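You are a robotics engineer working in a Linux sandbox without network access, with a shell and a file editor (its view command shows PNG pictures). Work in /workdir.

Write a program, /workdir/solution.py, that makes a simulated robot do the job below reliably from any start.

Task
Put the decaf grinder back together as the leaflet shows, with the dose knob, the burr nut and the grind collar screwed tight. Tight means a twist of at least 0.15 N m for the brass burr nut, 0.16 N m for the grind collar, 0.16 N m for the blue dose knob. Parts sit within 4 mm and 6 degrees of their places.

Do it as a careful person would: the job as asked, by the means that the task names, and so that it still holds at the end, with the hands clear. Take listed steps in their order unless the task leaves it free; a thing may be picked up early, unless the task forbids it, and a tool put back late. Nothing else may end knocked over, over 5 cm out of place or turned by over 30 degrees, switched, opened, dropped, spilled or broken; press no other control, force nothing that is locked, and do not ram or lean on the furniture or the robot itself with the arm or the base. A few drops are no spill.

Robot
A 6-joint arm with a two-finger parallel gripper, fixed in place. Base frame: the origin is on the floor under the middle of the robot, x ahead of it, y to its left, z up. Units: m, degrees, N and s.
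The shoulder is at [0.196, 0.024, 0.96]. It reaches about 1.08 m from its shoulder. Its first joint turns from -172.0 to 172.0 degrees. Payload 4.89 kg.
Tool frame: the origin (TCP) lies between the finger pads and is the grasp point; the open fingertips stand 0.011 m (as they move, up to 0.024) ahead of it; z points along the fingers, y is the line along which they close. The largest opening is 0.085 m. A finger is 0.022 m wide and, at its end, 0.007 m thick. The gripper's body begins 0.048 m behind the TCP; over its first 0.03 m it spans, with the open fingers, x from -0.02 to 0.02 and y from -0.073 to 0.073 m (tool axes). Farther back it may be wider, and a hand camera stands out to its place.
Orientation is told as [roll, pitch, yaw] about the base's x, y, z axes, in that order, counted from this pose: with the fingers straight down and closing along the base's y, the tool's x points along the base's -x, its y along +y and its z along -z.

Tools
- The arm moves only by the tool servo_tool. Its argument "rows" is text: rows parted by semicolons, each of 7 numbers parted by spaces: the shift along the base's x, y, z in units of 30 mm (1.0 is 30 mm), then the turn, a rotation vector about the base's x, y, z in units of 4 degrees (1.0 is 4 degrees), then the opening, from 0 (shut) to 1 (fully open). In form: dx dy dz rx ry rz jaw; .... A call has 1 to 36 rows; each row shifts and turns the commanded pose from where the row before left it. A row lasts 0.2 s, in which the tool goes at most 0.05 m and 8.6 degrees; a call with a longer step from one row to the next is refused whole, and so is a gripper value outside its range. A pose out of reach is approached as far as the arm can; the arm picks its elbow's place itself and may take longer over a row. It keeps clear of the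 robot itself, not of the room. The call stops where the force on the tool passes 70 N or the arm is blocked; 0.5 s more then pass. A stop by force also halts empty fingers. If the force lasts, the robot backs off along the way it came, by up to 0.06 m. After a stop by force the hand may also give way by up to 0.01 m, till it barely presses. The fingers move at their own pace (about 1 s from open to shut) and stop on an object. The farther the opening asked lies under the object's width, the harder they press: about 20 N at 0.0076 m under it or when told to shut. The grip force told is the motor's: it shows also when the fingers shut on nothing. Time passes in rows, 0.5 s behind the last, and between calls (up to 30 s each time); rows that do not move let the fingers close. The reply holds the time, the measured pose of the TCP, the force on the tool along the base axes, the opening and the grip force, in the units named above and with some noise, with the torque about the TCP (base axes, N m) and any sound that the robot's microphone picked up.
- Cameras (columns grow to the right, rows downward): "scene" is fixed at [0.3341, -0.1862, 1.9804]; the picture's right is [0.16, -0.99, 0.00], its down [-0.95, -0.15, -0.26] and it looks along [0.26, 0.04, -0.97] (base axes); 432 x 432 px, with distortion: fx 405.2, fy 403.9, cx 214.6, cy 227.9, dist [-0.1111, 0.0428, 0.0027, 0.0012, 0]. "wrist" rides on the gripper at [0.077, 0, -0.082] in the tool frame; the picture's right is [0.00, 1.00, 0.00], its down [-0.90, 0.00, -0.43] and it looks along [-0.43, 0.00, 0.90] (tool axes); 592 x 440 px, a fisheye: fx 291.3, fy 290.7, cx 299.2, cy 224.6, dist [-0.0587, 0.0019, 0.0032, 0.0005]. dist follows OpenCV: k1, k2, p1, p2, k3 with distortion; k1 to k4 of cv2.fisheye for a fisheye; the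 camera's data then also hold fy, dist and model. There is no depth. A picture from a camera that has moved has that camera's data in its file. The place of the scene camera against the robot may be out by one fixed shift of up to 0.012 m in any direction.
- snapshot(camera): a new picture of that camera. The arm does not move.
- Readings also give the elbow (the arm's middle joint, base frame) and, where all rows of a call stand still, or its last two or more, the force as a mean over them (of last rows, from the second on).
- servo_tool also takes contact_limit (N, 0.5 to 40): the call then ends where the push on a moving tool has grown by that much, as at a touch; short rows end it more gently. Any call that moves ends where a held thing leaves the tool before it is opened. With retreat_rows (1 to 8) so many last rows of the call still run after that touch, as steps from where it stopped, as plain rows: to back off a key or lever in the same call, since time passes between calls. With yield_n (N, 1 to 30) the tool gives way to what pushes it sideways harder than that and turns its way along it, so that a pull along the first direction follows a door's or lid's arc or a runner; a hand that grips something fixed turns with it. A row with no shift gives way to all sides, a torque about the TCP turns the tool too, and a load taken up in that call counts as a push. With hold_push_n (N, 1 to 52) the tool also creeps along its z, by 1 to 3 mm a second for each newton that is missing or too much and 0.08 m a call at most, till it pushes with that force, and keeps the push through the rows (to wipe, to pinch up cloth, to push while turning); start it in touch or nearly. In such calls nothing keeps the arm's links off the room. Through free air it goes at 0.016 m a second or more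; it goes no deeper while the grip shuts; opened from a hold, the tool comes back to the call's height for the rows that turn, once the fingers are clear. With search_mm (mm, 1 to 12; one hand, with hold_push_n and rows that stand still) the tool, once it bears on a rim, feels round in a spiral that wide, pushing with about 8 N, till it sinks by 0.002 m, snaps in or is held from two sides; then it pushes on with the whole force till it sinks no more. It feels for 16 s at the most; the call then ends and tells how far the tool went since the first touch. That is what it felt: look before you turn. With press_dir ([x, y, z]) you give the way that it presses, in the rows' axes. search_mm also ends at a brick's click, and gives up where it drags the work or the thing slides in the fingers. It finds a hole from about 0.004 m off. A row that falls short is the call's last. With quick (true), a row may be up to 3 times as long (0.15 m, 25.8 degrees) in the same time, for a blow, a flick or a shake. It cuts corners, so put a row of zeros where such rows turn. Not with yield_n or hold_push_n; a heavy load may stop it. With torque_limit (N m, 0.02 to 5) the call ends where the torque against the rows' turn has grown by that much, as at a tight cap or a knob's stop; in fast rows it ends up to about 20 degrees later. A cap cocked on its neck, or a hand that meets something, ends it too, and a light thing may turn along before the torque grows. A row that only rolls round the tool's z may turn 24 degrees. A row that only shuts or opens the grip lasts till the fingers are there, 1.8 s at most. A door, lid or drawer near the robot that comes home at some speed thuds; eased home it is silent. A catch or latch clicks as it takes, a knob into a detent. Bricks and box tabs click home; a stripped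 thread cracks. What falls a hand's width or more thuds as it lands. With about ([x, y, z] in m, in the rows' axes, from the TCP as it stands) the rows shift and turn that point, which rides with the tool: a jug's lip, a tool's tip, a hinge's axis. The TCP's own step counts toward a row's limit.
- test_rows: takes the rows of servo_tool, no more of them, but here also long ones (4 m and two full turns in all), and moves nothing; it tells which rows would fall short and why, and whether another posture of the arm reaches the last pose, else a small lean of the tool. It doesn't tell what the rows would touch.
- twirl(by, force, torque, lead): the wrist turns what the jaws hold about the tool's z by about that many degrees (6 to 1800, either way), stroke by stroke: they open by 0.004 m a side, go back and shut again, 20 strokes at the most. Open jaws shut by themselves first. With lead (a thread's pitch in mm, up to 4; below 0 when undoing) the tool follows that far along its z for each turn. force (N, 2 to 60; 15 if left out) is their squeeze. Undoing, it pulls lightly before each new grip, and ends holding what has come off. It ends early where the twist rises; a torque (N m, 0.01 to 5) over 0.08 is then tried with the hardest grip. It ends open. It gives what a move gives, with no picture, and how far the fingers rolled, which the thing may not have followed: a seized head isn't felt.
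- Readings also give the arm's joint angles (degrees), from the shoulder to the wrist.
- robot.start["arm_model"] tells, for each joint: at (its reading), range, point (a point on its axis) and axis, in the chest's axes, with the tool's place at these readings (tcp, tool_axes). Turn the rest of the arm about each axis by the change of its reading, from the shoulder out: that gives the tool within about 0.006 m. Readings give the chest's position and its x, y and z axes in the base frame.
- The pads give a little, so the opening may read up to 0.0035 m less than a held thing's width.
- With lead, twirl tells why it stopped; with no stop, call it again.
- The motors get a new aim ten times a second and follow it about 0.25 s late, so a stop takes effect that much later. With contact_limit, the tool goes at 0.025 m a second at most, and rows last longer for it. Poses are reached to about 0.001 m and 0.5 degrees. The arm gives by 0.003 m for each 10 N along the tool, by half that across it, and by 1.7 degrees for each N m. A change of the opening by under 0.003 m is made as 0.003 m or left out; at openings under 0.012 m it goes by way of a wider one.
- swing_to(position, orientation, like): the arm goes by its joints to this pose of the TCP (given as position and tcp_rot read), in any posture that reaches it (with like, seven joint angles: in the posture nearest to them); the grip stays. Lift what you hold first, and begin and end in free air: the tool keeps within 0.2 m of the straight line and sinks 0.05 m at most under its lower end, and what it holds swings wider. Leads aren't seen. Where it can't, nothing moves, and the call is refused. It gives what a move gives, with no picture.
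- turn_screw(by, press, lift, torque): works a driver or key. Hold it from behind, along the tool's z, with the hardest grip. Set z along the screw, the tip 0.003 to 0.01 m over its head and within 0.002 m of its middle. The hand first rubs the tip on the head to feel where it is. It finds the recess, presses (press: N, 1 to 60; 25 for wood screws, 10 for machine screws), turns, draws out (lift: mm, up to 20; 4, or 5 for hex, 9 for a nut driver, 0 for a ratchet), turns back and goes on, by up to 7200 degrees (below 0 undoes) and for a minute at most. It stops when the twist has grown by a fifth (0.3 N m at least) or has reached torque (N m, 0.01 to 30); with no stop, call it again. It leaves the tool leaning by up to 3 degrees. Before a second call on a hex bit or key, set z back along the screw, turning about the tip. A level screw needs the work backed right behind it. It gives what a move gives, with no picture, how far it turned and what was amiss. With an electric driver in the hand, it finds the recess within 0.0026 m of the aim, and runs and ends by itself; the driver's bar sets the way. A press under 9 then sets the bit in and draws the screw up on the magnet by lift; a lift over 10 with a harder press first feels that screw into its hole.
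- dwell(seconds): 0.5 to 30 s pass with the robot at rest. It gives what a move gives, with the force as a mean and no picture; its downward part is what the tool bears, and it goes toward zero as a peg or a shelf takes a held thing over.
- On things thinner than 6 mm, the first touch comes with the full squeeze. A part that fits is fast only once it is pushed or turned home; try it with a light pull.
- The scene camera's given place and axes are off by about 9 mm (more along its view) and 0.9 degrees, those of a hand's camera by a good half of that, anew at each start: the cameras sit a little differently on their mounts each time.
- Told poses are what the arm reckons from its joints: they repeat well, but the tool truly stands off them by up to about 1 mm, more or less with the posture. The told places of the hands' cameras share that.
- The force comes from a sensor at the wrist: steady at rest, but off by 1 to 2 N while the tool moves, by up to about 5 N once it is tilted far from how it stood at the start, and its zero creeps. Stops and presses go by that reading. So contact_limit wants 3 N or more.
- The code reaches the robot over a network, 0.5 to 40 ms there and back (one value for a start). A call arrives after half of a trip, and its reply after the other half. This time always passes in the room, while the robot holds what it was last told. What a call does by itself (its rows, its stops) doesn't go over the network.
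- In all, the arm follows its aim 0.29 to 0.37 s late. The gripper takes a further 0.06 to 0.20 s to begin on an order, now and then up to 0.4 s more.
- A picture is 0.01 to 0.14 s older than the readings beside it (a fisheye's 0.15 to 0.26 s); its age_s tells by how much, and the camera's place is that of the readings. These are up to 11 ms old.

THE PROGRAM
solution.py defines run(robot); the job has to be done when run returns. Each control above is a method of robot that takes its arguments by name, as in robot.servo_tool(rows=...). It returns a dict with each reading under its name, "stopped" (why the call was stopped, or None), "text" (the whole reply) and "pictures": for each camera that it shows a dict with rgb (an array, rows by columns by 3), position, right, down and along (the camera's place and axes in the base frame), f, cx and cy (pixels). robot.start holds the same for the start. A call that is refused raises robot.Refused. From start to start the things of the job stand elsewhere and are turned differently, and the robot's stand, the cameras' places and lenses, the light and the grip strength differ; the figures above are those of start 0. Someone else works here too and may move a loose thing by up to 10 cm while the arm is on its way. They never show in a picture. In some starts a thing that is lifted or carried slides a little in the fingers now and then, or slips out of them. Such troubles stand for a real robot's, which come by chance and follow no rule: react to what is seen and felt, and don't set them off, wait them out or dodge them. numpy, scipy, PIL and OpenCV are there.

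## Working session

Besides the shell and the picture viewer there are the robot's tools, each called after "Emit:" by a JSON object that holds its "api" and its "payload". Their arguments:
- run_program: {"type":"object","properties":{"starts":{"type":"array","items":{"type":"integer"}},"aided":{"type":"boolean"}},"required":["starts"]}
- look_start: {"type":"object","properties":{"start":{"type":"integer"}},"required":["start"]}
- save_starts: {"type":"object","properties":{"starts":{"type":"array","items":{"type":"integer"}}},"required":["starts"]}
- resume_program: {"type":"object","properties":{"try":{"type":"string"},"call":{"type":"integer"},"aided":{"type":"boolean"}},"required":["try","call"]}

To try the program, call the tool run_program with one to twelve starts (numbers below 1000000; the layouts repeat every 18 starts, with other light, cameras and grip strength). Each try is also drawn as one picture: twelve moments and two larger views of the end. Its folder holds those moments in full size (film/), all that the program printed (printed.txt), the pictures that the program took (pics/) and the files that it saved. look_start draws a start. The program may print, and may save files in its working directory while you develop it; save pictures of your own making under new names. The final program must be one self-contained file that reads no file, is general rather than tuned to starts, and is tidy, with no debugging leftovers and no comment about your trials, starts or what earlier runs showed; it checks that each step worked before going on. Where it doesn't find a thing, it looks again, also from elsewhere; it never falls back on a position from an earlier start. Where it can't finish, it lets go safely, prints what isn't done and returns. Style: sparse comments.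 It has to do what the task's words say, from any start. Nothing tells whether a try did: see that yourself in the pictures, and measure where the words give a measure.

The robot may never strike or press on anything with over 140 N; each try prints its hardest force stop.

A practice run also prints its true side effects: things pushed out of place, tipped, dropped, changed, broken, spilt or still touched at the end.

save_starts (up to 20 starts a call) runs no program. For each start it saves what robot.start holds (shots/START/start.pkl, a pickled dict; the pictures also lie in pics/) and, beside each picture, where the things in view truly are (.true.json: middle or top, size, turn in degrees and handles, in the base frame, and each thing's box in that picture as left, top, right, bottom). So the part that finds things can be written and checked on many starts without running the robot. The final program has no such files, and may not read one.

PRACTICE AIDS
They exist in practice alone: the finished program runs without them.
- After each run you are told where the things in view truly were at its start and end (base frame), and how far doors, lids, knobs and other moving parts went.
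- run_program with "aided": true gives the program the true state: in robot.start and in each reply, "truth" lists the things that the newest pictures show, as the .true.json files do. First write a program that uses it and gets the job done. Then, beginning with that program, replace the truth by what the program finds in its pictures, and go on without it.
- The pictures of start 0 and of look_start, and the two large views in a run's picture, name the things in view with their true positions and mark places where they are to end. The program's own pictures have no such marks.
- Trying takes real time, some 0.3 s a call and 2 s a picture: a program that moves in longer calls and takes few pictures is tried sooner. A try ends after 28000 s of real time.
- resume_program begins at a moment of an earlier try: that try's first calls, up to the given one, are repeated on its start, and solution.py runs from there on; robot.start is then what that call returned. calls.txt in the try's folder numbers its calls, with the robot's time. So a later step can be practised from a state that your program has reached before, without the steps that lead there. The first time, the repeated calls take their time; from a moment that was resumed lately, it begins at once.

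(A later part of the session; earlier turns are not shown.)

```bash
cd /workdir && sed -n 1,520p solution.py
```

```text
"""Assembles the decaf grinder as its leaflet shows, guided by the hand camera and by touch."""
import collections
import contextlib
import functools
import itertools
import math

import cv2
import numpy as np
from scipy import ndimage, sparse
from scipy.sparse.csgraph import dijkstra
from scipy.spatial.transform import Rotation

MM = 0.001
UP = np.array([0.0, 0.0, 1.0])
FINGERS_DOWN = np.diag([-1.0, 1.0, -1.0])
LENS = np.array([0.077, 0.0, -0.082])
FULL_GAP = 0.085


class Trouble(Exception):
    """A step went wrong in a way that a new attempt may mend."""


class GiveUp(Exception):
    """The job cannot be carried on."""


def vec(x, y, z=0.0):
    return np.array([x, y, z], float)


def norm(v):
    return float(np.linalg.norm(v))


def unit(v):
    return np.asarray(v, float) / max(norm(v), 1e-12)


def wrap(angle, period=360.0):
    return (angle + period / 2) % period - period / 2


def heading(v):
    return math.degrees(math.atan2(v[1], v[0]))


def toward(yaw):
    return vec(math.cos(math.radians(yaw)), math.sin(math.radians(yaw)))


def spin(axis, degrees):
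    return cv2.Rodrigues(np.asarray(axis, float) * math.radians(degrees))[0]


def angle_between(a, b):
    return math.degrees(math.acos(np.clip(unit(a) @ unit(b), -1, 1)))


def tool_axes(yaw, lean=0.0):
    """Fingers down, the camera looking toward yaw; lean tips the fingers that way too."""
    return spin(UP, yaw) @ spin((0, 1, 0), -lean) @ FINGERS_DOWN


def thinned(items, count):
    return items[np.linspace(0, len(items) - 1, min(count, len(items))).astype(int)]


def tip_reach(gap):
    """How far the fingertips stand ahead of the TCP."""
    return float(np.interp(gap / MM, (0, 12, 25, 42, 59, 72, 85), (24.2, 24.4, 24.1, 22.3, 19.2, 15.7, 11.1))) * MM


class Pose:
    def __init__(self, p=(0, 0, 0), R=np.eye(3)):
        self.p, self.R = np.array(p, float), R

    def __call__(self, points):
        return np.asarray(points, float) @ self.R.T + self.p

    def __mul__(self, other):
        return Pose(self(other.p), self.R @ other.R)

    def inv(self):
        return Pose(-self.p @ self.R, self.R.T)

    def moved(self, shift):
        return Pose(self.p + shift, self.R)

    def turned(self, R, about):
        return Pose(R @ (self.p - about) + about, R @ self.R)

    @property
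    def yaw(self):
        return heading(self.R[:, 0])

    @property
    def axis(self):
        return self.R[:, 2]

    @property
    def tilt(self):
        return angle_between(self.axis, UP)


class Solid:
    def hull(self):
        return np.vstack([points for points, _ in self.edges(UP, 2 * MM)])


class Round(Solid):
    """A cylinder or cone about a vertical axis, with an optional bore; given in mm."""

    def __init__(self, z0, z1, r, top=None, bore=0.0, wall=None, at=(0, 0), tone=None):
        self.z0, self.z1, self.tone = z0 * MM, z1 * MM, tone
        self.at = vec(*at) * MM
        self.outer = np.array([r, r if top is None else top]) * MM
        self.inner = np.full(2, bore * MM) if wall is None else self.outer - wall * MM

    def distance(self, P):
        r, z = np.hypot(P[..., 0] - self.at[0], P[..., 1] - self.at[1]), P[..., 2]
        t = np.clip((z - self.z0) / (self.z1 - self.z0), 0, 1)
        side = r - self.outer[0] - t * (self.outer[1] - self.outer[0])
        if self.inner.any():
            side = np.maximum(side, self.inner[0] + t * (self.inner[1] - self.inner[0]) - r)
        return signed_length(side, np.maximum(self.z0 - z, z - self.z1))

    def ring(self, r, z, step):
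        a = np.linspace(0, 2 * np.pi, int(np.clip(2 * np.pi * r / step, 12, 72)), endpoint=False)
        out = np.c_[np.cos(a), np.sin(a), 0 * a]
        return self.at + z * UP + r * out, np.cross(UP, out)

    def edges(self, eye, step):
        found = [self.ring(r, z, step) for radii in (self.outer, self.inner)
                 for r, z in zip(radii, (self.z0, self.z1)) if r > 0]
        d = eye - self.at
        r_eye = self.outer[0] + (d[2] - self.z0) / (self.z1 - self.z0) * (self.outer[1] - self.outer[0])
        cosine = r_eye / max(math.hypot(d[0], d[1]), 1e-9)
        if abs(cosine) < 1:
            for side in (-1, 1):
                out = toward(heading(d) + side * math.degrees(math.acos(cosine)))
                found.append(segment(self.at + out * self.outer[0] + self.z0 * UP,
                                     self.at + out * self.outer[1] + self.z1 * UP, step))
        return found

    def skin(self, step):
        n = max(1, int((self.z1 - self.z0) / step))
        rings = [(self.outer[0] + t * (self.outer[1] - self.outer[0]), self.z0 + t * (self.z1 - self.z0))
                 for t in (np.arange(n) + 0.5) / n]
        for k, z in enumerate((self.z0, self.z1)):
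            n = max(1, int((self.outer[k] - self.inner[k]) / step))
            rings += [(self.inner[k] + t * (self.outer[k] - self.inner[k]), z) for t in (np.arange(n) + 0.5) / n]
        return np.vstack([self.ring(r, z, step)[0] for r, z in rings])


class Block(Solid):
    """A box, turned by yaw about the vertical axis; given in mm."""

    def __init__(self, xs, ys, zs, yaw=0.0, tone=None):
        self.span = np.sort(np.array([xs, ys, zs], float), axis=1) * MM
        self.R, self.tone = spin(UP, yaw), tone

    def distance(self, P):
        Q = abs(P @ self.R - self.span.mean(1)) - np.ptp(self.span, axis=1) / 2
        return signed_length(signed_length(Q[..., 0], Q[..., 1]), Q[..., 2])

    def edges(self, eye, step):
        found = []
        for k in range(3):
            for i, j in ((0, 0), (0, 1), (1, 0), (1, 1)):
                ends = np.zeros((2, 3))
                ends[:, k] = self.span[k]
                ends[:, k - 1], ends[:, k - 2] = self.span[k - 1, i], self.span[k - 2, j]
                found.append(segment(*ends @ self.R.T, step))
        return found

    def skin(self, step):
        counts = np.maximum(1, np.ptp(self.span, axis=1) // step).astype(int)
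        inner = [lo + (np.arange(n) + 0.5) / n * (hi - lo) for (lo, hi), n in zip(self.span, counts)]
        faces = [np.stack(np.meshgrid(*inner[:k], self.span[k], *inner[k + 1:]), -1).reshape(-1, 3) for k in range(3)]
        return np.vstack(faces) @ self.R.T


def signed_length(a, b):
    return np.where((a > 0) & (b > 0), np.sqrt(a * a + b * b), np.maximum(a, b))


def segment(a, b, step):
    n = max(1, int(norm(b - a) / step))
    return a + ((np.arange(n) + 0.5) / n)[:, None] * (b - a), np.tile(unit(b - a), (n, 1))


class Shape:
    """A union of rounds and blocks."""

    def __init__(self, *solids, step=2.5, clear=False):
        self.solids, self.step, self.clear = solids, step * MM, clear
        skins = [s.skin(self.step) for s in solids]
        self.skin = np.vstack(skins)
        self.tones = np.concatenate([[s.tone or ''] * len(k) for s, k in zip(solids, skins)])
        self.corners = np.vstack([p for s in solids for p, _ in s.edges(UP, self.step)])
        self.middle = (self.corners.min(0) + self.corners.max(0)) / 2
        self.radius = np.linalg.norm(self.corners - self.middle, axis=1).max()
        self.height = self.corners[:, 2].max()
        self.seen = {}

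    def distance(self, P):
        return functools.reduce(np.minimum, (s.distance(P) for s in self.solids))

    def hides(self, P, eye, margin=-0.1 * MM):
        if self.clear:
            return np.zeros(len(P), bool)
        rays = eye - P
        rays /= np.linalg.norm(rays, axis=1, keepdims=True)
        steps = np.geomspace(0.8 * MM, 2 * self.radius, 36)
        return (self.distance(np.float32(P[:, None] + steps[:, None] * rays[:, None])) < margin).any(1)

    def outline(self, eye):
        """Points and directions of the edges that show from eye."""
        P, T = map(np.vstack, zip(*[e for s in self.solids for e in s.edges(eye, self.step)]))
        shown = ~self.hides(P, eye)
        return P[shown], T[shown]

    def from_above(self, up):
        """Some of the level edges, and some points of each tone, that show from the direction up."""
        key = tuple(np.round(up, 3))
        if key not in self.seen:
            P, T = self.outline(3 * up)
            level = thinned(np.flatnonzero(abs(T @ up) < 0.7), 80)
            shown = ~self.hides(self.skin, 3 * up)
            self.seen[key] = P[level], T[level], {tone: thinned(self.skin[shown & (self.tones == tone)], 24)
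                                                  for tone in sorted(set(self.tones) - {''})}
        return self.seen[key]


@functools.cache
def finger_shape(gap_mm):
    """The gripper's fingers and links in the tool frame."""
    half, tip = gap_mm / 2, tip_reach(gap_mm * MM) / MM
    solids = [Block((-20, 20), (-40, 40), (-100, -62))]
    for s in (-1, 1):
        solids += [Block((-11, 11), (s * half, s * (half + 7)), (tip - 38, tip - 0.7)),
                   Block((-7.5, 7.5), (s * (half + 7), s * (half + 12)), (tip - 43, tip - 9)),
                   Block((-13, 13), (s * half, s * (half + 31)), (tip - 60, tip - 43)),
                   Block((-13, 13), (s * 30, s * 66), (-90, -55)),
                   Block((-19, 19), (s * min(half, 12 + 0.3 * half), s * min(half + 44, 73)), (-85, tip - 60))]
    return Shape(*solids, step=5)


@functools.cache
def hand_balls(gap_mm):
    """Centres and radii of balls that cover the hand with its camera, in the tool frame."""
    fingers = finger_shape(gap_mm)
    points = np.vstack([fingers.corners, fingers.skin[fingers.skin[:, 2] > -20 * MM]])
    balls = np.array([(85, 0, -93, 25), (60, 0, -105, 25), (-50, 0, -95, 27), (0, 0, -100, 42), (0, 0, -130, 45)]) * MM
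    return np.vstack([points, balls[:, :3]]), np.r_[np.zeros(len(points)), balls[:, 3]]


def pad_edges(gap):
    """The edges of the finger pads that the camera sees against the background, in the tool frame."""
    half, tip = gap / MM / 2, tip_reach(gap) / MM
    ends = [((-11, half + 0.3, tip - 34), (-11, half + 0.3, tip - 5)), ((-7, half, tip), (7, half, tip)),
            ((10, half + 1, tip - 1.8), (10, half + 6, tip - 1.8)),
            ((11, half + 6.8, tip - 34), (11, half + 6.8, tip - 3))]
    lines = [segment(*np.array(pair) * (MM, s * MM, MM), 1.5 * MM) for pair in ends for s in (-1, 1)]
    return tuple(map(np.vstack, zip(*lines)))


# The grinder's frame lies on the table under the tower; x points from the doser to the tower.
DOSER = vec(-120, 0) * MM
BOSS = vec(0, -69) * MM
POSTS = [toward(a) * 44 * MM for a in (0, 120, 240)]
GRINDER = Shape(
    Block((-170, 143.5), (-74, 74), (6, 15)),
    Block((55, 128), (-40, 40), (15, 45)),
    Block((-80, -50), (-22, 22), (72, 92)),
    Block((-69.5, -52), (-13.5, 13.5), (128, 150.5)),
    Block((-168, -66), (-50, -46), (15, 19)),
    Block((-168, -66), (46, 50), (15, 19)),
    *[Block((-150, -45), (s * 27, s * 33), (53.5, 59)) for s in (-1, 1)],
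    Round(15, 168, 56),
    Round(168, 171, 53.4),
    Round(171, 187.5, 53.4, bore=35.1),
    Round(171, 207, 3.5),
    Round(146, 172, 9, bore=3.6, at=(0, -69)),
    Round(84.5, 95, 47, at=(-120, 0)),
    Round(95, 108.3, 42.2, bore=40.2, at=(-120, 0)),
    Round(95, 147, 3.7, at=(-120, 0)),
    *[Round(187.5, 210.5, 2, at=p[:2] / MM) for p in POSTS], step=4)
LEAFLET_ROOM = Shape(*[Block((135 + 0.33 * z, 350), (60, 640), (z, z + 46)) for z in range(0, 275, 46)], step=60)
WALL = Shape(Block((415, 500), (-700, 700), (0, 800)), step=100)
TABLE_TOP = Shape(Block((-290, 410), (-600, 600), (-4, 0)), step=20, clear=True)


def lid_shape(r, tone):
    return Shape(Round(0, 5.3, r - 6), Round(5.3, 8, r, tone=tone), Round(8, 10.5, r, top=10.2, tone=tone),
                 Round(10.5, 28.3, 10.2, tone='dark'), step=2)


SHAPES = {
    'grinder': GRINDER,
    'leaflet': LEAFLET_ROOM,
    'wall': WALL,
    'pan': Shape(Block((-47.5, 47.5), (-44.5, 44.5), (3, 14.5), tone='dark'), Block((-43, 43), (-40, 40), (0, 3)),
                 Block((-66, -47.5), (-10.5, 10.5), (3, 26), tone='dark')),
    'star': Shape(Round(0, 26, 10.9, bore=4), *[Block((9, 38), (-1.3, 1.3), (0, 12), a) for a in range(0, 360, 60)],
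                  step=1.5),
    'sweeper': Shape(Round(0, 15.4, 10.9, bore=4.1, tone='green'),
                     *[Block((9, 36.2), (-4.3, 4.3), (0, 2.6), a, tone='green') for a in (90, 270)], step=1.5),
    'knob': Shape(Round(0, 12.5, 11.9, bore=4, tone='blue'), step=1),
    'ring': Shape(Round(0, 62, 46.8, bore=44.2), clear=True),
    'doser lid': lid_shape(49, None),
    'burr': Shape(Round(0, 11.6, 31.8), Round(11.6, 25.5, 10.9, bore=4, tone='brass'), step=1.5),
    'nut': Shape(Round(0, 12.5, 9.8, bore=4, tone='brass'), step=1),
    'spring': Shape(Round(0, 16, 5.6, tone='coil'), step=1),
    'carrier': Shape(Round(0, 25, 31.3, bore=14.8), Round(25, 53.7, 20.3, bore=14.8),
                     *[Round(20, 25, 7.7, bore=3.4, at=p[:2] / MM) for p in POSTS],
                     *[Block((30, 39), (-5.4, 5.4), (20, 25), heading(p)) for p in POSTS], step=1.5),
    'collar': Shape(Round(0, 38, 58.7, bore=21.2, tone='dark'), Round(38, 57.8, 26.9, bore=21.2, tone='dark')),
    'pin': Shape(Round(0, 22.5, 2.9), Round(22.5, 44.5, 6.6, tone='red'), step=1),
    'hopper': Shape(Round(0, 12.5, 12.8, bore=10, tone='amber'), Round(12.5, 33.5, 22.4, bore=10, tone='amber'),
                    Round(33.5, 70.3, 22.4, top=54.7, wall=2.8, tone='amber'),
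                    Round(70.3, 99.8, 54.7, wall=2.8, tone='amber')),
    'guard': Shape(Round(0, 18.8, 19.3, tone='dark'), Round(18.8, 29, 19.3, top=5.6, tone='dark'),
                   Round(29, 59.8, 5.6, tone='dark'), step=1.5),
    'hopper lid': lid_shape(56.7, 'dark'),
    'board': Shape(Block((-85, 85), (-30, 30), (0, 8), tone='wood'), Round(8, 22, 10, at=(60, 0), tone='wood'),
                   *[Round(8, 16, 1.7, at=(x, 0)) for x in (-60, -20, 20)], step=3),
    'stand': Shape(Round(0, 5, 45, tone='wood'), Round(5, 13, 19, bore=14, tone='wood'), step=3),
}

# The turn, in degrees, after which a thing looks the same again; the other things are round.
PERIODS = {'pan': 360, 'star': 60, 'sweeper': 180, 'carrier': 120, 'board': 360}
REVERSIBLE = ('knob', 'nut', 'ring', 'spring')
# The tilts, about its y, at which a thing can lie on its side.
TILTS = {'hopper': (60.5,), 'spring': (90,), 'pin': (90,), 'knob': (90,), 'nut': (90,), 'ring': (90,),
         'sweeper': (90,), 'guard': (90, 108.5)}


def told_camera(picture):
    u, _, vt = np.linalg.svd(np.array([picture[k] for k in ('right', 'down', 'along')], float).T)
    return Pose(picture['position'], u @ vt)


class View:
    """A picture of the hand's fisheye camera.

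    Its masks mark the pixels that are clear of the hand (free), and those that no known thing covers either (open).
    """

    def __init__(self, picture, tool, gap, mount):
        self.rgb, self.tool, self.gap = picture['rgb'], tool, gap
        self.told = told_camera(picture)
        self.camera = self.told * mount
        self.focal = np.array([picture['f'], picture.get('fy', picture['f'])])
        self.centre = np.array([picture['cx'], picture['cy']])
        self.dist = picture['dist']
        self.soft = cv2.GaussianBlur(np.sqrt(self.rgb.astype(np.float32) / 255), (0, 0), 0.8)
        self.white = np.percentile(self.soft, 85, axis=(0, 1)).astype(np.float32)
        self.cache = {}
        rows, cols = self.rgb.shape[:2]
        v, u = np.mgrid[:rows, :cols]
        frame = (np.hypot(u - self.centre[0], v - self.centre[1]) < cols / 2 - 12) & (v > 2) & (v < rows - 3)
        hand = self.paint(finger_shape(round(gap / MM)).solids, tool)
        self.free = self.open = np.uint8(frame) * (1 - cv2.dilate(hand, np.ones((5, 5), np.uint8)))

    def lens(self, Q):
        x, y, z = Q[..., 0], Q[..., 1], Q[..., 2]
        r = np.hypot(x, y) + 1e-12
        t = np.minimum(np.arctan2(r, z), 1.7)
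        k, s = self.dist, t * t
        g = t * (1 + s * (k[0] + s * (k[1] + s * (k[2] + s * k[3])))) / r
        return np.stack([x * g, y * g], -1) * self.focal + self.centre

    def project(self, P):
        return self.lens((P - self.camera.p) @ self.camera.R)

    def shows(self, P):
        return sample(self.open, self.project(P), cv2.INTER_NEAREST) > 0

    def paint(self, solids, pose, mask=None, above=-math.inf):
        """The pixels that some solids cover, as far as they rise above a height."""
        mask = np.zeros(self.rgb.shape[:2], np.uint8) if mask is None else mask
        for solid in solids:
            uv = self.project(np.maximum(pose(solid.hull), (-math.inf, -math.inf, above)))
            cv2.fillConvexPoly(mask, cv2.convexHull(np.round(uv * 8).astype(np.int32)), 1, shift=3)
        return mask

    def draw(self, shape, pose, mask):
        """Marks the pixels along a shape's edges."""
        key = (shape, pose.p.tobytes())
        if key not in self.cache:
            P, T = shape.outline(pose.inv()(self.camera.p))
            dashes = np.stack([P - T * shape.step, P + T * shape.step], 1)
            self.cache[key] = np.int32(np.round(self.project(pose(dashes))))
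        cv2.polylines(mask, self.cache[key], False, 1, 1)

    def find_white(self, table):
        """Takes the colour of the table top, given as points on it, for white."""
        uv = self.project(table[np.argsort(np.linalg.norm(table - self.camera.p, axis=1))[:len(table) // 3]])
        shown = sample(self.free, uv, cv2.INTER_NEAREST) > 0
        if shown.sum() > 20:
            self.white = np.percentile(sample(self.soft, uv[shown]), 75, axis=0).astype(np.float32)

    def tone(self, name):
        """How much each pixel looks like the named material, from 0 to 1."""
        if name not in self.cache:
            c = np.maximum(self.soft / self.white, 0.02)
            bright, red, blue = c.max(2), np.log(c[..., 0] / c[..., 1]), np.log(c[..., 2] / c[..., 1])
            share = {
                'dark': lambda: ramp(bright, 0.8, 0.6),
                'red': lambda: ramp(red + blue, 0.05, 0.17) * ramp(red, 0.08, 0.18),
                'blue': lambda: ramp(blue - red, 0.1, 0.25) * ramp(blue, 0.03, 0.12),
                'green': lambda: ramp(red, -0.03, -0.1) * ramp(blue, -0.02, -0.09),
                'brass': lambda: ramp(blue, -0.08, -0.2) * ramp(red, -0.08, -0.02) * ramp(bright, 0.4, 0.55),
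                'amber': lambda: ramp(red - blue, 0.08, 0.2) * ramp(bright, 0.4, 0.55),
                'wood': lambda: ramp(red - blue, 0.04, 0.1) * ramp(bright, 0.55, 0.7),
                'coil': lambda: ramp(busyness(c), 0.004, 0.024),
            }[name]()
            self.cache[name] = cv2.convertScaleAbs(share, alpha=255)
        return self.cache[name] * np.float32(1 / 255)

    @property
    def grain(self):
        if 'grain' not in self.cache:
            self.cache['grain'] = np.dstack(edge_directions(self.soft))
        return self.cache['grain']

    def trace(self, uv, across, reach):
        """How far along `across` the strongest edge lies from each point, and its strength."""
        s = np.arange(-reach - 0.75, reach + 0.76, 0.25)
        line = uv[:, None] + s[:, None] * across[:, None]
        along = across[:, None, ::-1] * (1, -1)
        profile = sum(sample(self.soft, line + k * along, cv2.INTER_CUBIC) for k in (-1, 0, 1)) / 3
        slope = np.linalg.norm(profile[:, 4:] - profile[:, :-4], axis=2)
        peak = slope[:, 1:-1] * ((slope[:, 1:-1] >= slope[:, 2:]) & (slope[:, 1:-1] >= slope[:, :-2]))
        s = s[3:-3]
        best = (peak * (1 - 0.5 * (s / (reach + 0.5)) ** 2)).argmax(1)
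        return s[best], peak[np.arange(len(uv)), best]


def ramp(value, zero, one):
    return np.clip((value - zero) / (one - zero), 0, 1)


def gradient_products(image):
    gx, gy = (cv2.Sobel(image, cv2.CV_32F, k, 1 - k, scale=1 / 8) for k in (1, 0))
    return [cv2.transform(a * b, np.full((1, 3), 1 / 3)) for a, b in ((gx, gx), (gy, gy), (gx, gy))]


def edge_directions(image, faint=0.008):
    """Cosine and sine of twice the gradient's angle, fading where the image is flat."""
    xx, yy, xy = gradient_products(image)
    energy = xx + yy + faint ** 2
    return (xx - yy) / energy, 2 * xy / energy


def busyness(image):
    """Large where the image changes in all directions at once, as on a coil; small along plain edges."""
    xx, yy, xy = (cv2.GaussianBlur(k, (0, 0), 1.5) for k in gradient_products(image))
    return np.sqrt(np.maximum(xx + yy - np.hypot(xx - yy, 2 * xy), 0) / 2)


def doubled(n):
    return np.stack([n[:, 0] ** 2 - n[:, 1] ** 2, 2 * n[:, 0] * n[:, 1]], 1)


def sample(image, uv, how=cv2.INTER_LINEAR):
    shape = uv.shape[:-1]
    flat = uv.reshape(-1, 2).astype(np.float32)
    padded = np.zeros((len(flat) // 1024 + 1, 1024, 2), np.float32)
    padded.reshape(-1, 2)[:len(flat)] = flat
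    out = cv2.remap(image, padded, None, how)
    return out.reshape((-1,) + image.shape[2:])[:len(flat)].reshape(shape + image.shape[2:])


def across_edges(project, P, T):
    uv = project(P)
    t = project(P + T * 1e-4) - uv
    t /= np.linalg.norm(t, axis=-1, keepdims=True) + 1e-12
    return uv, t[..., ::-1] * (1, -1)


def fit_edges(targets, x, spread, reaches):
    """Moves model edges onto picture edges.

    Each target is (view, place, outline): place(x) is the model's pose in the camera's frame, and
    outline(eye) gives its edges. spread is how far each unknown may be expected from its first value.
    Returns the unknowns and the share of edge points that were matched.
    """
    x0, spread = np.array(x, float), np.array(spread, float)
    x, share = x0.copy(), 0.0
    for reach in reaches:
        matches, total = [], 0
        for view, place, outline, masked in targets:
            pose = place(x)
            P, T = outline(pose.inv().p)
            uv, across = across_edges(lambda Q: view.lens(pose(Q)), P, T)
            if masked is not None:
                shown = sample(masked, uv, cv2.INTER_NEAREST) > 0
                P, uv, across = P[shown], uv[shown], across[shown]
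            if len(P):
                shift, strength = view.trace(uv, across, reach)
                good = strength > 0.012
                total += len(P)
                matches.append((view, place, P[good], (uv + shift[:, None] * across)[good], across[good],
                                np.minimum(strength[good] / 0.04, 1)))
        if sum(len(m[2]) for m in matches) < 8:
            return x, 0.0

        def misses(y):
            return np.concatenate([((v.lens(place(y)(P)) - hit) * across).sum(1)
                                   for v, place, P, hit, across, _ in matches])

        trust = np.concatenate([m[5] for m in matches])
        r = misses(x)
        J = np.stack([(misses(x + d * 0.01) - r) / 0.01 for d in np.diag(spread)], 1)
        step = np.zeros(len(x))
```

```bash
cd /workdir && sed -n 520,1000p solution.py
```

```text
        step = np.zeros(len(x))
        for width in np.geomspace(reach / 2, max(reach / 5, 0.4), 5):
            w = trust / (1 + ((r + J @ step) / width) ** 2)
            step = -np.linalg.solve(J.T @ (J * w[:, None]) + np.eye(len(x)), J.T @ (w * r) + (x - x0) / spread)
        x = x + step * spread
        share = float((abs(r + J @ step) < 0.8).sum() / total)
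    return x, share


def find_grinder(view, table):
    """The rough pose of the teal base plate, from its outline on the table; None if it is not seen."""
    cell = 5 * MM
    x, y = np.meshgrid(np.arange(0.1, 1.3, cell), np.arange(-1.0, 1.0, cell))
    uv = view.project(np.stack([x, y, 0 * x + table + 15 * MM], -1))
    rgb = sample(view.soft, uv) ** 2
    seen = sample(view.free, uv, cv2.INTER_NEAREST) > 0
    white = np.percentile(rgb[seen], 85, axis=0)
    r, g, b = np.moveaxis(rgb / white, -1, 0)
    teal = (seen & (g > 1.15 * r + 0.01) & (b > 1.3 * r + 0.01) & (b > g) & (r < 0.5)).astype(np.float32)
    teal = np.maximum(teal, np.float32(0.6) * (seen & (r < 0.3) & (g > 0.95 * r)))
    light = (seen & (np.minimum(r, g) > 0.45)).astype(np.float32)
    u, v = np.meshgrid(*[np.arange(-44, 45) * cell] * 2)
    best = (0.0, None, None)
    for yaw in range(-90, 90, 3):
        c, s, _ = toward(yaw)
        out = np.maximum(abs(u * c + v * s) - 155 * MM, abs(v * c - u * s) - 72 * MM)
        rim, around = (out < 0) & (out > -25 * MM), (out > 3 * MM) & (out < 25 * MM)
        score = (cv2.filter2D(teal - 0.5 * light, -1, rim / rim.sum())
                 + cv2.filter2D(0.5 * light - teal, -1, around / around.sum()))
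        k = np.unravel_index(score.argmax(), score.shape)
        if score[k] > best[0]:
            best = (score[k], vec(x[k], y[k], table), yaw)
    if best[0] < 0.55:
        return None

    def edge_share(pose):
        target = (view, lambda q: view.camera.inv() * pose.moved(vec(*q)), GRINDER.outline, view.free)
        return fit_edges([target], (0, 0), (5 * MM, 5 * MM), (4, 2, 1.5))[1]

    return max((Pose(best[1] + toward(yaw) * 15 * MM, spin(UP, yaw)) for yaw in (best[2], best[2] + 180)),
               key=edge_share)


def calibrate(views, grinder):
    """The grinder's pose and the camera's error on its mount, from views of the grinder and the finger pads."""
    def mount(x):
        return Pose(x[4:7], cv2.Rodrigues(x[7:])[0])

    def pose(x):
        return Pose(grinder.p + x[:3], spin(UP, x[3]) @ grinder.R)

    targets = []
    for v in views:
        targets += [(v, lambda q, v=v: (v.told * mount(q)).inv() * pose(q), GRINDER.outline, v.free),
                    (v, lambda q, v=v: (v.told * mount(q)).inv() * v.tool, lambda eye, v=v: pad_edges(v.gap), None)]
    spread = [8 * MM, 8 * MM, 5 * MM, 3] + [6 * MM] * 3 + [0.01] * 3
    x, share = fit_edges(targets, np.zeros(10), spread, (16, 14, 12, 10, 8, 6, 4, 3, 2, 1.5, 1.5))
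    return pose(x), mount(x), share


TRUST = 0.6


class Sweep:
    """What several views show on level planes over a patch of the table."""
    CELL, LEVEL = 2 * MM, 4 * MM

    def __init__(self, views, frame, xs, ys):
        self.views, self.frame, self.cache = views, frame, {}
        self.x, self.y = (lo + np.arange(math.ceil((hi - lo) / self.CELL / 8) * 8) * self.CELL for lo, hi in (xs, ys))

    def layer(self, level, tone):
        """One plane's map of a tone, or its two maps of edge directions, in 127ths."""
        if (level, tone) not in self.cache:
            size = (len(self.x), len(self.y))
            x, y = np.meshgrid(self.x.reshape(-1, 4).mean(1), self.y.reshape(-1, 4).mean(1))
            P = self.frame(np.stack([x, y, 0 * x + level * self.LEVEL], -1))
            total = np.zeros((2 if tone else 3,) + size[::-1], np.float32)
            for v in self.views:
                d = v.camera.p - P
                w = ramp(d[..., 2] / np.linalg.norm(d, axis=2), 0.6, 0.95) * (0.3 / np.linalg.norm(d, axis=2)) ** 2
                if w.any():
                    uv = cv2.resize(np.float32(v.project(P)), size)
                    w = cv2.resize(np.float32(w), size) * cv2.remap(v.open, uv, None, cv2.INTER_NEAREST)
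                    flat = cv2.remap(v.tone(tone) if tone else v.soft, uv, None, cv2.INTER_LINEAR)
                    for sums, values in zip(total, (1, flat) if tone else (1, *edge_directions(flat))):
                        sums += w * values
            self.cache[level, tone] = [np.pad(np.int8(np.round(127 * k / (total[0] + 0.2))), 70) for k in total[1:]]
        return self.cache[level, tone]

    def gather(self, P, tone, weights):
        total = np.zeros((len(self.y), len(self.x)), np.float32)
        for (i, j, k), w in zip(np.round(P / (self.CELL, self.CELL, self.LEVEL)).astype(int), weights):
            for plane, weight in zip(self.layer(k, tone), w):
                window = np.float32(plane[70 + j:70 + j + len(self.y), 70 + i:70 + i + len(self.x)])
                cv2.scaleAdd(window, weight / 127, total, total)
        return np.maximum(total / len(P), 0)

    def score(self, shape, pose):
        """How well the shape, posed so, fits at each cell."""
        P, T, skins = shape.from_above(pose.R[2])
        scores = [self.gather(pose(Q), tone, np.ones((len(Q), 1))) for tone, Q in skins.items()]
        if 'coil' not in skins:
            scores.append(self.gather(pose(P), None, -doubled(T @ pose.R.T)))
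        return np.prod(scores, axis=0) ** (1 / len(scores))

    def candidates(self, shape, poses, count):
        best, which = np.full((len(self.y), len(self.x)), -1.0), 0
        for k, pose in enumerate(poses):
            score = self.score(shape, pose)
            best, which = np.maximum(best, score), np.where(score > best, k, which)
        rows, cols = np.nonzero(best >= cv2.dilate(best, np.ones((9, 9), np.uint8)))
        order = np.argsort(-best[rows, cols])[:count]
        return [(best[j, i], self.frame * poses[which[j, i]].moved(vec(self.x[i], self.y[j])))
                for j, i in zip(rows[order], cols[order])]


def best_views(views, P, count=4):
    def worth(v):
        d = v.camera.p - P.mean(0)
        return ramp(v.shows(P).mean(), 0.2, 0.9) * (ramp(unit(d)[2], 0.45, 0.9) + 0.01) / norm(d)

    ranked = sorted(views, key=worth, reverse=True)[:count]
    return [v for v in ranked if worth(v) > 0.05 * worth(ranked[0])]


def likeness(shape, pose, views, trust=0.0):
    """How well a shape's edges and colours show at a pose, up to 1; trust is the share that edges alone earn."""
    edges, rims, tones = [], [], []
    for v in views:
        eye = pose.inv()(v.camera.p)
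        P, T = shape.outline(eye)
        uv, across = across_edges(lambda Q: v.project(pose(Q)), P, T)
        shown = sample(v.open, uv, cv2.INTER_NEAREST) > 0
        cover = v.paint(shape.solids, pose)
        rim = sample(cover, uv + 2 * across, cv2.INTER_NEAREST) != sample(cover, uv - 2 * across, cv2.INTER_NEAREST)
        strength = (sample(v.grain, uv) * doubled(across)).sum(1)
        edges.append(strength[shown])
        rims.append(strength[shown & rim])
        for tone in sorted(set(shape.tones) - {''}):
            Q = thinned(shape.skin[shape.tones == tone], 150)
            uv = v.project(pose(Q[~shape.hides(Q, eye)]))
            tones.append(sample(v.tone(tone), uv)[sample(v.open, uv, cv2.INTER_NEAREST) > 0])

    def mean(lists):
        return float(sum(k.sum() for k in lists) / (sum(map(len, lists)) + 8))

    return (mean(edges) + mean(rims)) / 2 * (min(trust + mean(tones) / 0.45, 1) if tones else 1)


def refine(shape, pose, views, reaches=(6, 4, 3, 2, 1.5), rise=0.3 * MM, tip=1e-4):
    """The pose that fits the edges best; rise and tip tell how far its height and its tilt are in doubt."""
    def place(x):
        return pose.turned(cv2.Rodrigues(np.radians(x[3:]))[0], pose(shape.middle)).moved(x[:3])

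    targets = [(v, lambda x, v=v: v.camera.inv() * place(x), shape.outline, v.open) for v in views]
    return place(fit_edges(targets, np.zeros(6), (3 * MM, 3 * MM, rise, tip, tip, 4), reaches)[0])


def sag(shape, pose, view, pivot, axis, keyed):
    """The pose of a held thing that may have slid down, tipped about an axis or, if it is keyed, turned."""
    def place(x):
        return pose.turned(spin(axis, x[1]) @ spin(UP, x[2]), pivot).moved(x[0] * UP)

    target = (view, lambda x: view.camera.inv() * place(x), shape.outline, view.open)
    freedoms = [(0, 0)] + [(3, 0)] * int(shape.radius > 22 * MM) + [(0, 4)] * keyed
    best = (0.3, pose)
    for (tip, turn), z in itertools.product(freedoms, (0, -4, -8)):
        for yaw in {0, -1.5 * turn, 1.5 * turn}:
            x = fit_edges([target], (z * MM, 0, yaw), (4 * MM, tip + 0.001, turn + 0.001), (4, 3, 2, 1.5))[0]
            score = likeness(shape, place(x), [view], TRUST) - 8 * abs(x[0]) - 0.015 * (tip + turn)
            best = max(best, (score, place(x)), key=lambda fit: fit[0])
    return best[1]


def match_outline(shape, poses, views, reach=6 * MM, rises=(0,)):
    """The best of the poses, shifted so that the shape covers what looks like a coil; and how well it does."""
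    steps = np.arange(-reach, reach, reach / 20)
    shifts = np.stack(np.meshgrid(steps, steps, rises), -1).reshape(-1, 3)
    best = (-1.0, None)
    for pose in poses:
        scores = []
        for v in views:
            middle = pose(shape.middle)
            half = int(1.6 * shape.radius * v.focal[0] / norm(middle - v.camera.p)) + 3
            centre, uv = v.project(middle), v.project(middle + shifts)
            fine = np.zeros((8 * half + 4,) * 2, np.uint8)
            hull = cv2.convexHull(np.int32(np.round((v.project(pose(shape.corners)) - centre + half) * 4 + 1.5)))
            cv2.polylines(cv2.fillConvexPoly(fine, hull, 255), [hull], True, 255, 7)
            cover = cv2.resize(np.float32(fine), None, fx=0.25, fy=0.25, interpolation=cv2.INTER_AREA)
            slack = int(abs(uv - centre).max()) + 2
            patch = cv2.getRectSubPix(v.tone('coil') * v.open, (2 * (half + slack) + 1,) * 2, tuple(centre))
            match = cv2.matchTemplate(patch, cv2.GaussianBlur(cover, (0, 0), 1.8), cv2.TM_CCOEFF_NORMED)
            scores.append(sample(match, uv - centre + slack, cv2.INTER_CUBIC))
        score = np.mean(scores, axis=0)
        if score.max() > best[0]:
            best = (float(score.max()), pose.moved(shifts[score.argmax()]))
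    return best


SUPPORTS = {'board': ('pin', 'spring'), 'stand': ('hopper',)}
BY_SIZE = (('board', 'pan', 'ring', 'doser lid', 'burr', 'carrier', 'collar', 'hopper', 'hopper lid', 'star'),
           ('stand', 'sweeper', 'knob', 'nut', 'pin', 'guard'), ('spring',))
BACKGROUND = ('leaflet', 'wall')
BOARD_TOP = 8 * MM
TABLE = np.array([(-0.29, 0.39), (-0.59, 0.59)])
PLAUSIBLE, SURE = 0.38, 0.5


def kind_of(name):
    return name.rstrip(' 123')


def resting(shape, R):
    """A shape's pose with the orientation R, on the table and over the origin."""
    return Pose(-(R @ shape.middle) * (1, 1, 0) - (shape.corners @ R.T)[:, 2].min() * UP, R)


def ways_to_rest(kind, tilt):
    """The poses in which a thing rests on the table at a tilt."""
    shape = SHAPES[kind]
    period = PERIODS.get(kind, 1) if tilt == 0 else 180 if kind in REVERSIBLE else 360
    step = min(math.degrees(4.5 * MM / shape.radius), 15) * (2 if tilt and shape.radius > 30 * MM else 1)
    return [resting(shape, spin(UP, yaw) @ spin((0, 1, 0), tilt)) for yaw in np.arange(0, period, step)]


@functools.cache
def ways_to_lean(kind):
    """Poses at all the tilts in which a thing may be left after a fall."""
    shape = SHAPES[kind]
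    step = 30 if shape.radius < 20 * MM else 10 if kind in ('ring', 'doser lid', 'hopper lid', 'collar') else 15
    most = {'pan': 30, 'pin': 180, 'guard': 120, 'hopper': 120}.get(kind, 90)
    turns = [spin(UP, yaw) @ spin((0, 1, 0), tilt) @ spin(UP, roll)
             for tilt in range(0, most + 1, step) for roll in range(0, PERIODS.get(kind, 1), step)
             for yaw in np.linspace(0, 360, int(360 / step * math.sin(math.radians(tilt))) + 1, endpoint=False)]
    return [resting(shape, R) for R in turns]


def footprint(points):
    return cv2.convexHull(np.float32(points[:, :2]))


def inside(outline, p):
    """How far a point lies inside a footprint."""
    return cv2.pointPolygonTest(outline, tuple(p[:2]), True)


class Thing:
    """A thing at a pose. It is perched if it rests on more than the table, the board or the stand."""

    def __init__(self, kind, pose, loose=True, perched=False, score=0.0):
        self.kind, self.shape, self.pose = kind, SHAPES[kind], pose
        self.loose, self.perched, self.score = loose, perched, score

    @property
    def centre(self):
        return self.pose(self.shape.middle)

    @property
    def corners(self):
        return self.pose(self.shape.corners)

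    @property
    def bottom(self):
        return self.corners[:, 2].min()

    @property
    def stable_tilt(self):
        return min((0, *TILTS.get(self.kind, ())), key=lambda tilt: abs(tilt - self.pose.tilt))

    @property
    def askew(self):
        return abs(self.stable_tilt - self.pose.tilt)

    def like(self, pose):
        """The one among the thing's equivalent poses that is nearest to a given pose."""
        own = self.reversed().pose if self.kind in REVERSIBLE and self.pose.axis @ pose.axis < 0 else self.pose
        roll = heading(own.R.T @ pose.R[:, 0])
        return own * Pose(R=spin(UP, roll - wrap(roll, PERIODS.get(self.kind, 1))))

    def reversed(self):
        return Thing(self.kind, self.pose.turned(spin(self.pose.R[:, 1], 180), self.centre), self.loose, self.perched)

    def levelled(self):
        """The pose, tipped to the nearest tilt at which the thing rests on a level top."""
        hinge = toward(heading(self.pose.axis) + 90)
        return self.pose.turned(spin(hinge, self.stable_tilt - self.pose.tilt), self.centre)

    def distance(self, P):
        return self.shape.distance((P - self.pose.p) @ self.pose.R)

    def gap_to(self, other):
        return other.distance(self.pose(thinned(self.shape.skin, 1500))).min()

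    def clashes(self, other):
        """Whether the two take up the same room, by more than a rough find explains."""
        if self.kind in SUPPORTS.get(other.kind, ()) or other.kind in SUPPORTS.get(self.kind, ()):
            return False
        pairs = [(self, other), (other, self)][:1 + other.loose]
        if other.loose and not any(k.perched or k.pose.tilt > 20 or k.kind == 'board' for k in (self, other)):
            return any(inside(footprint(a.corners), b.centre) > -0.6 * inside(footprint(b.corners), b.centre)
                       for a, b in pairs)
        return any(a.gap_to(b) < -4.5 * MM for a, b in pairs) or norm(self.centre - other.centre) < 10 * MM


class Scene:
    """Where the things stand, as far as is known."""

    def __init__(self, grinder):
        self.frame, self.table = grinder, grinder.p[2]
        self.things = {kind: Thing(kind, grinder, loose=False) for kind in ('grinder', *BACKGROUND)}
        self.phantoms = []
        x, y = np.meshgrid(np.arange(-0.26, 0.14, 0.02), np.arange(-0.58, 0.58, 0.02))
        self.tabletop = grinder(np.c_[x.ravel(), y.ravel(), 0 * x.ravel()])

    def distances(self, points, radii, skip=(), within=0.025):
        """How far some balls are from each of the things that they come near."""
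        found = {}
        for name, thing in self.things.items():
            near = np.linalg.norm(points - thing.centre, axis=1) - radii < thing.shape.radius + within
            if name not in skip and near.any():
                found[name] = min(within, (thing.distance(points[near]) - radii[near]).min())
        return found

    def hidden(self, thing, eye):
        """The share of a thing that the others hide from an eye."""
        P = thinned(thing.corners, 30)
        rays = P[:, None] + np.linspace(0.03, 0.9, 30)[:, None] * (eye - P)[:, None]
        blocked = [(other.distance(rays) < -1 * MM).any(1) for other in self.things.values()
                   if other is not thing and other.kind not in BACKGROUND and not other.shape.clear]
        return np.any(blocked, axis=0).mean()

    def neighbours(self, name, within):
        """The loose parts around a thing, the nearest first."""
        gaps = {other: self.things[name].gap_to(thing) for other, thing in self.things.items()
                if thing.loose and other != name and other not in SUPPORTS}
        return sorted((other for other in gaps if gaps[other] < within), key=gaps.get)

    def patch_around(self, p):
        return np.clip(self.frame.inv()(p)[:2, None] + (-0.2, 0.2), TABLE[:, :1], TABLE[:, 1:])

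    def floors(self, thing):
        """The heights of the table, the board or the stand that a thing may rest on where it is."""
        board = self.things.get('board')
        within = inside(footprint(board.corners), thing.centre) if board and thing.kind not in SUPPORTS else -1
        rises = [0] * (within < 4 * MM) + [BOARD_TOP] * (within > -4 * MM)
        return self.table + np.array(rises + [5 * MM] * (thing.kind == 'hopper' and thing.pose.tilt < 10))

    def mask(self, view, skip=(), level=None, edges=True):
        """Closes the parts of a picture that show known things; with a level, just their edges and what is higher."""
        covered = np.zeros_like(view.free)
        for name, thing in self.things.items():
            if name not in skip and name not in BACKGROUND:
                solids = [k for k in thing.shape.solids[name in SUPPORTS:]
                          if level is None or thing.pose(k.hull)[:, 2].max() > level + 15 * MM]
                view.paint(solids, thing.pose, covered, level or 0.0)
                if edges and len(solids) < len(thing.shape.solids):
                    view.draw(thing.shape, thing.pose, covered)
        if edges:
            view.draw(TABLE_TOP, self.frame, covered)
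        view.open = view.free * (1 - cv2.dilate(covered, np.ones((3, 3), np.uint8)))

    def unmask(self, view, name, thing=None, edges=False):
        """Closes the parts of a picture where other things may hide this one."""
        thing = thing or self.things[name]
        raised = thing.perched or thing.bottom > self.table + 14 * MM
        self.mask(view, [name], thing.corners[:, 2].max() if raised else None, edges)

    def examine(self, thing, views, trust=0.0):
        """The thing as it fits the views best near its pose, with a score for how well it shows."""
        kind, shape = thing.kind, thing.shape
        views = best_views(views, thinned(thing.corners, 60))
        if not views:
            return Thing(kind, thing.pose, perched=thing.perched)
        if kind == 'spring':
            return self.examine_spring(thing, views)
        fits = []
        if thing.perched:
            thing = Thing(kind, refine(shape, thing.pose, views, (8, 6, 4, 3, 2, 1.5), 4 * MM, 6))
            thing = thing.reversed() if kind in REVERSIBLE and thing.pose.tilt > 90 else thing
            fits = [(thing.pose, True, -0.05)]
            thing = Thing(kind, thing.levelled()) if thing.askew < 12 else None
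            if thing:
                fits.append((refine(shape, thing.pose, views, rise=4 * MM), True, -0.025))
        for rise in self.floors(thing) - thing.bottom if thing else ():
            if abs(rise) < 5 * MM or not fits:
                fits.append((refine(shape, lifted(thing.pose, rise), views), False, 0))
        best = max((Thing(kind, pose, perched=perched, score=likeness(shape, pose, views, trust) + handicap)
                    for pose, perched, handicap in fits), key=lambda fit: fit.score)
        if kind not in PERIODS and best.pose.tilt < 0.5:
            best.pose = Pose(best.pose.p, self.frame.R)
        return best

    def examine_spring(self, thing, views):
        fits, ways = [], ways_to_rest('spring', 0) + ways_to_rest('spring', 90)
        floors = [(z, False) for z in self.floors(thing) if abs(z - thing.bottom) < 10 * MM]
        for z, perched in floors + [(thing.bottom, True)] * thing.perched:
            poses = [Pose((*thing.centre[:2], z), self.frame.R) * way for way in ways]
            score, pose = match_outline(thing.shape, poses, views, rises=np.arange(-6, 7, 2) * MM if perched else (0,))
            fits.append(Thing('spring', pose, perched=perched, score=score - 0.02 * perched))
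        return max(fits, key=lambda fit: fit.score)

    def rate(self, thing, view):
        """How well one picture shows a thing at its pose."""
        if thing.kind == 'spring':
            return match_outline(thing.shape, [thing.pose], [view], reach=2 * MM)[0]
        return likeness(thing.shape, thing.pose, [view], TRUST)

    def find(self, names, views, patch=TABLE):
        """Looks for things that rest on a patch of the table; the large ones first, to mask them."""
        for kinds in BY_SIZE:
            for count in (3, 8):
                wanted = [name for name in names if kind_of(name) in kinds and name not in self.things]
                if wanted:
                    for view in views:
                        self.mask(view, edges='spring' not in kinds)
                    sweep, found = Sweep(views, self.frame, *patch), []
                    for kind in sorted(set(map(kind_of, wanted))):
                        rises = (0, BOARD_TOP) if kind in SUPPORTS['board'] else (0,)
                        for tilts in [(0, 90)] if kind == 'spring' else [(tilt,) for tilt in (0, *TILTS.get(kind, ()))]:
                            poses = [lifted(k, z) for tilt in tilts for k in ways_to_rest(kind, tilt) for z in rises]
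                            found += self.propose(kind, sweep, poses, count + 3 * (kind == 'spring'), perched=False)
                    self.admit(wanted, found)

    def propose(self, kind, sweep, poses, count, perched):
        for rough, pose in sweep.candidates(SHAPES[kind], poses, count):
            thing = self.examine(Thing(kind, pose, perched=perched), sweep.views)
            shown = max(view.shows(thinned(thing.corners, 100)).mean() for view in sweep.views)
            thing.score = (thing.score * rough - 0.08 if kind == 'spring' else thing.score) * ramp(shown, 0.1, 0.6)
            yield thing

    def storeys(self, patch, margin):
        """The heights over a patch of the table on which something may lie, each with the patch that it spans."""
        found = {(0, 0, 0): patch}
        for name, thing in self.things.items():
            for solid in thing.shape.solids if name not in BACKGROUND else ():
                P = self.frame.inv()(thing.pose(solid.hull))
                span = np.clip(np.c_[P.min(0) - margin, P.max(0) + margin][:2], patch[:, :1], patch[:, 1:])
                if np.ptp(P[:, :2], axis=0).min() > 15 * MM and np.ptp(span, axis=1).min() > margin:
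                    found.setdefault((round(P[:, 2].max() / 0.008) * 0.008, *np.round(P.mean(0)[:2] / 0.05)), span)
        return [(key[0], span) for key, span in found.items()]

    def find_perched(self, name, views, patch):
        """Looks for a thing at any tilt, on the table or on other things; keeps an earlier find if it is better."""
        kind, last = kind_of(name), self.things.pop(name, None)
        found, shape = [last] * bool(last), SHAPES[kind]
        poses = [k for tilt in (0, 90) for k in ways_to_rest(kind, tilt)] if kind == 'spring' else ways_to_lean(kind)
        for height, span in self.storeys(patch, 0.5 * shape.radius):
            for view in views:
                self.mask(view, level=self.table + height + min(shape.height, 20 * MM), edges=kind != 'spring')
            hanging = [lifted(k, height - k.p[2]) for k in poses if k.tilt < 50 and 8 * MM < k.p[2] < height]
            found += self.propose(kind, Sweep(views, self.frame, *span), [lifted(k, height) for k in poses] + hanging,
                                  2 if height else 5, perched=True)
        self.admit([name], found)

    def find_lost(self, name, views, patch):
        """The likeliest find for a thing that may have fallen, or None."""
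        self.find([name], views, patch)
        if name not in self.things or self.things[name].score < SURE:
            self.find_perched(name, views, patch)
        return self.things.pop(name, None)

    def admit(self, names, found):
        """Takes the best of some finds, as far as they can be real, for the things of these names."""
        for thing in sorted(found, key=lambda thing: -thing.score):
            name = next((n for n in names if kind_of(n) == thing.kind and n not in self.things), None)
            if name and thing.score > PLAUSIBLE and self.possible(thing):
                self.things[name] = thing

    def possible(self, thing):
        """Whether a find is borne by something, takes no other thing's room, and is no print or known phantom."""
        others = [other for name, other in self.things.items() if name not in BACKGROUND]
        steady = thing.kind in PERIODS or thing.askew < 12
        borne = steady and abs(thing.bottom - self.table) < 6 * MM or min(map(thing.gap_to, others)) < 8 * MM
        printed = self.things['leaflet'].distance(thing.centre) < -25 * MM
        refuted = any(k.kind == thing.kind and norm(k.centre - thing.centre) < 12 * MM for k in self.phantoms)
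        return borne and not printed and not refuted and not any(map(thing.clashes, others))


SHOULDER = vec(0.06, 0, 0.96)
TWIST_RANGE = 168
```

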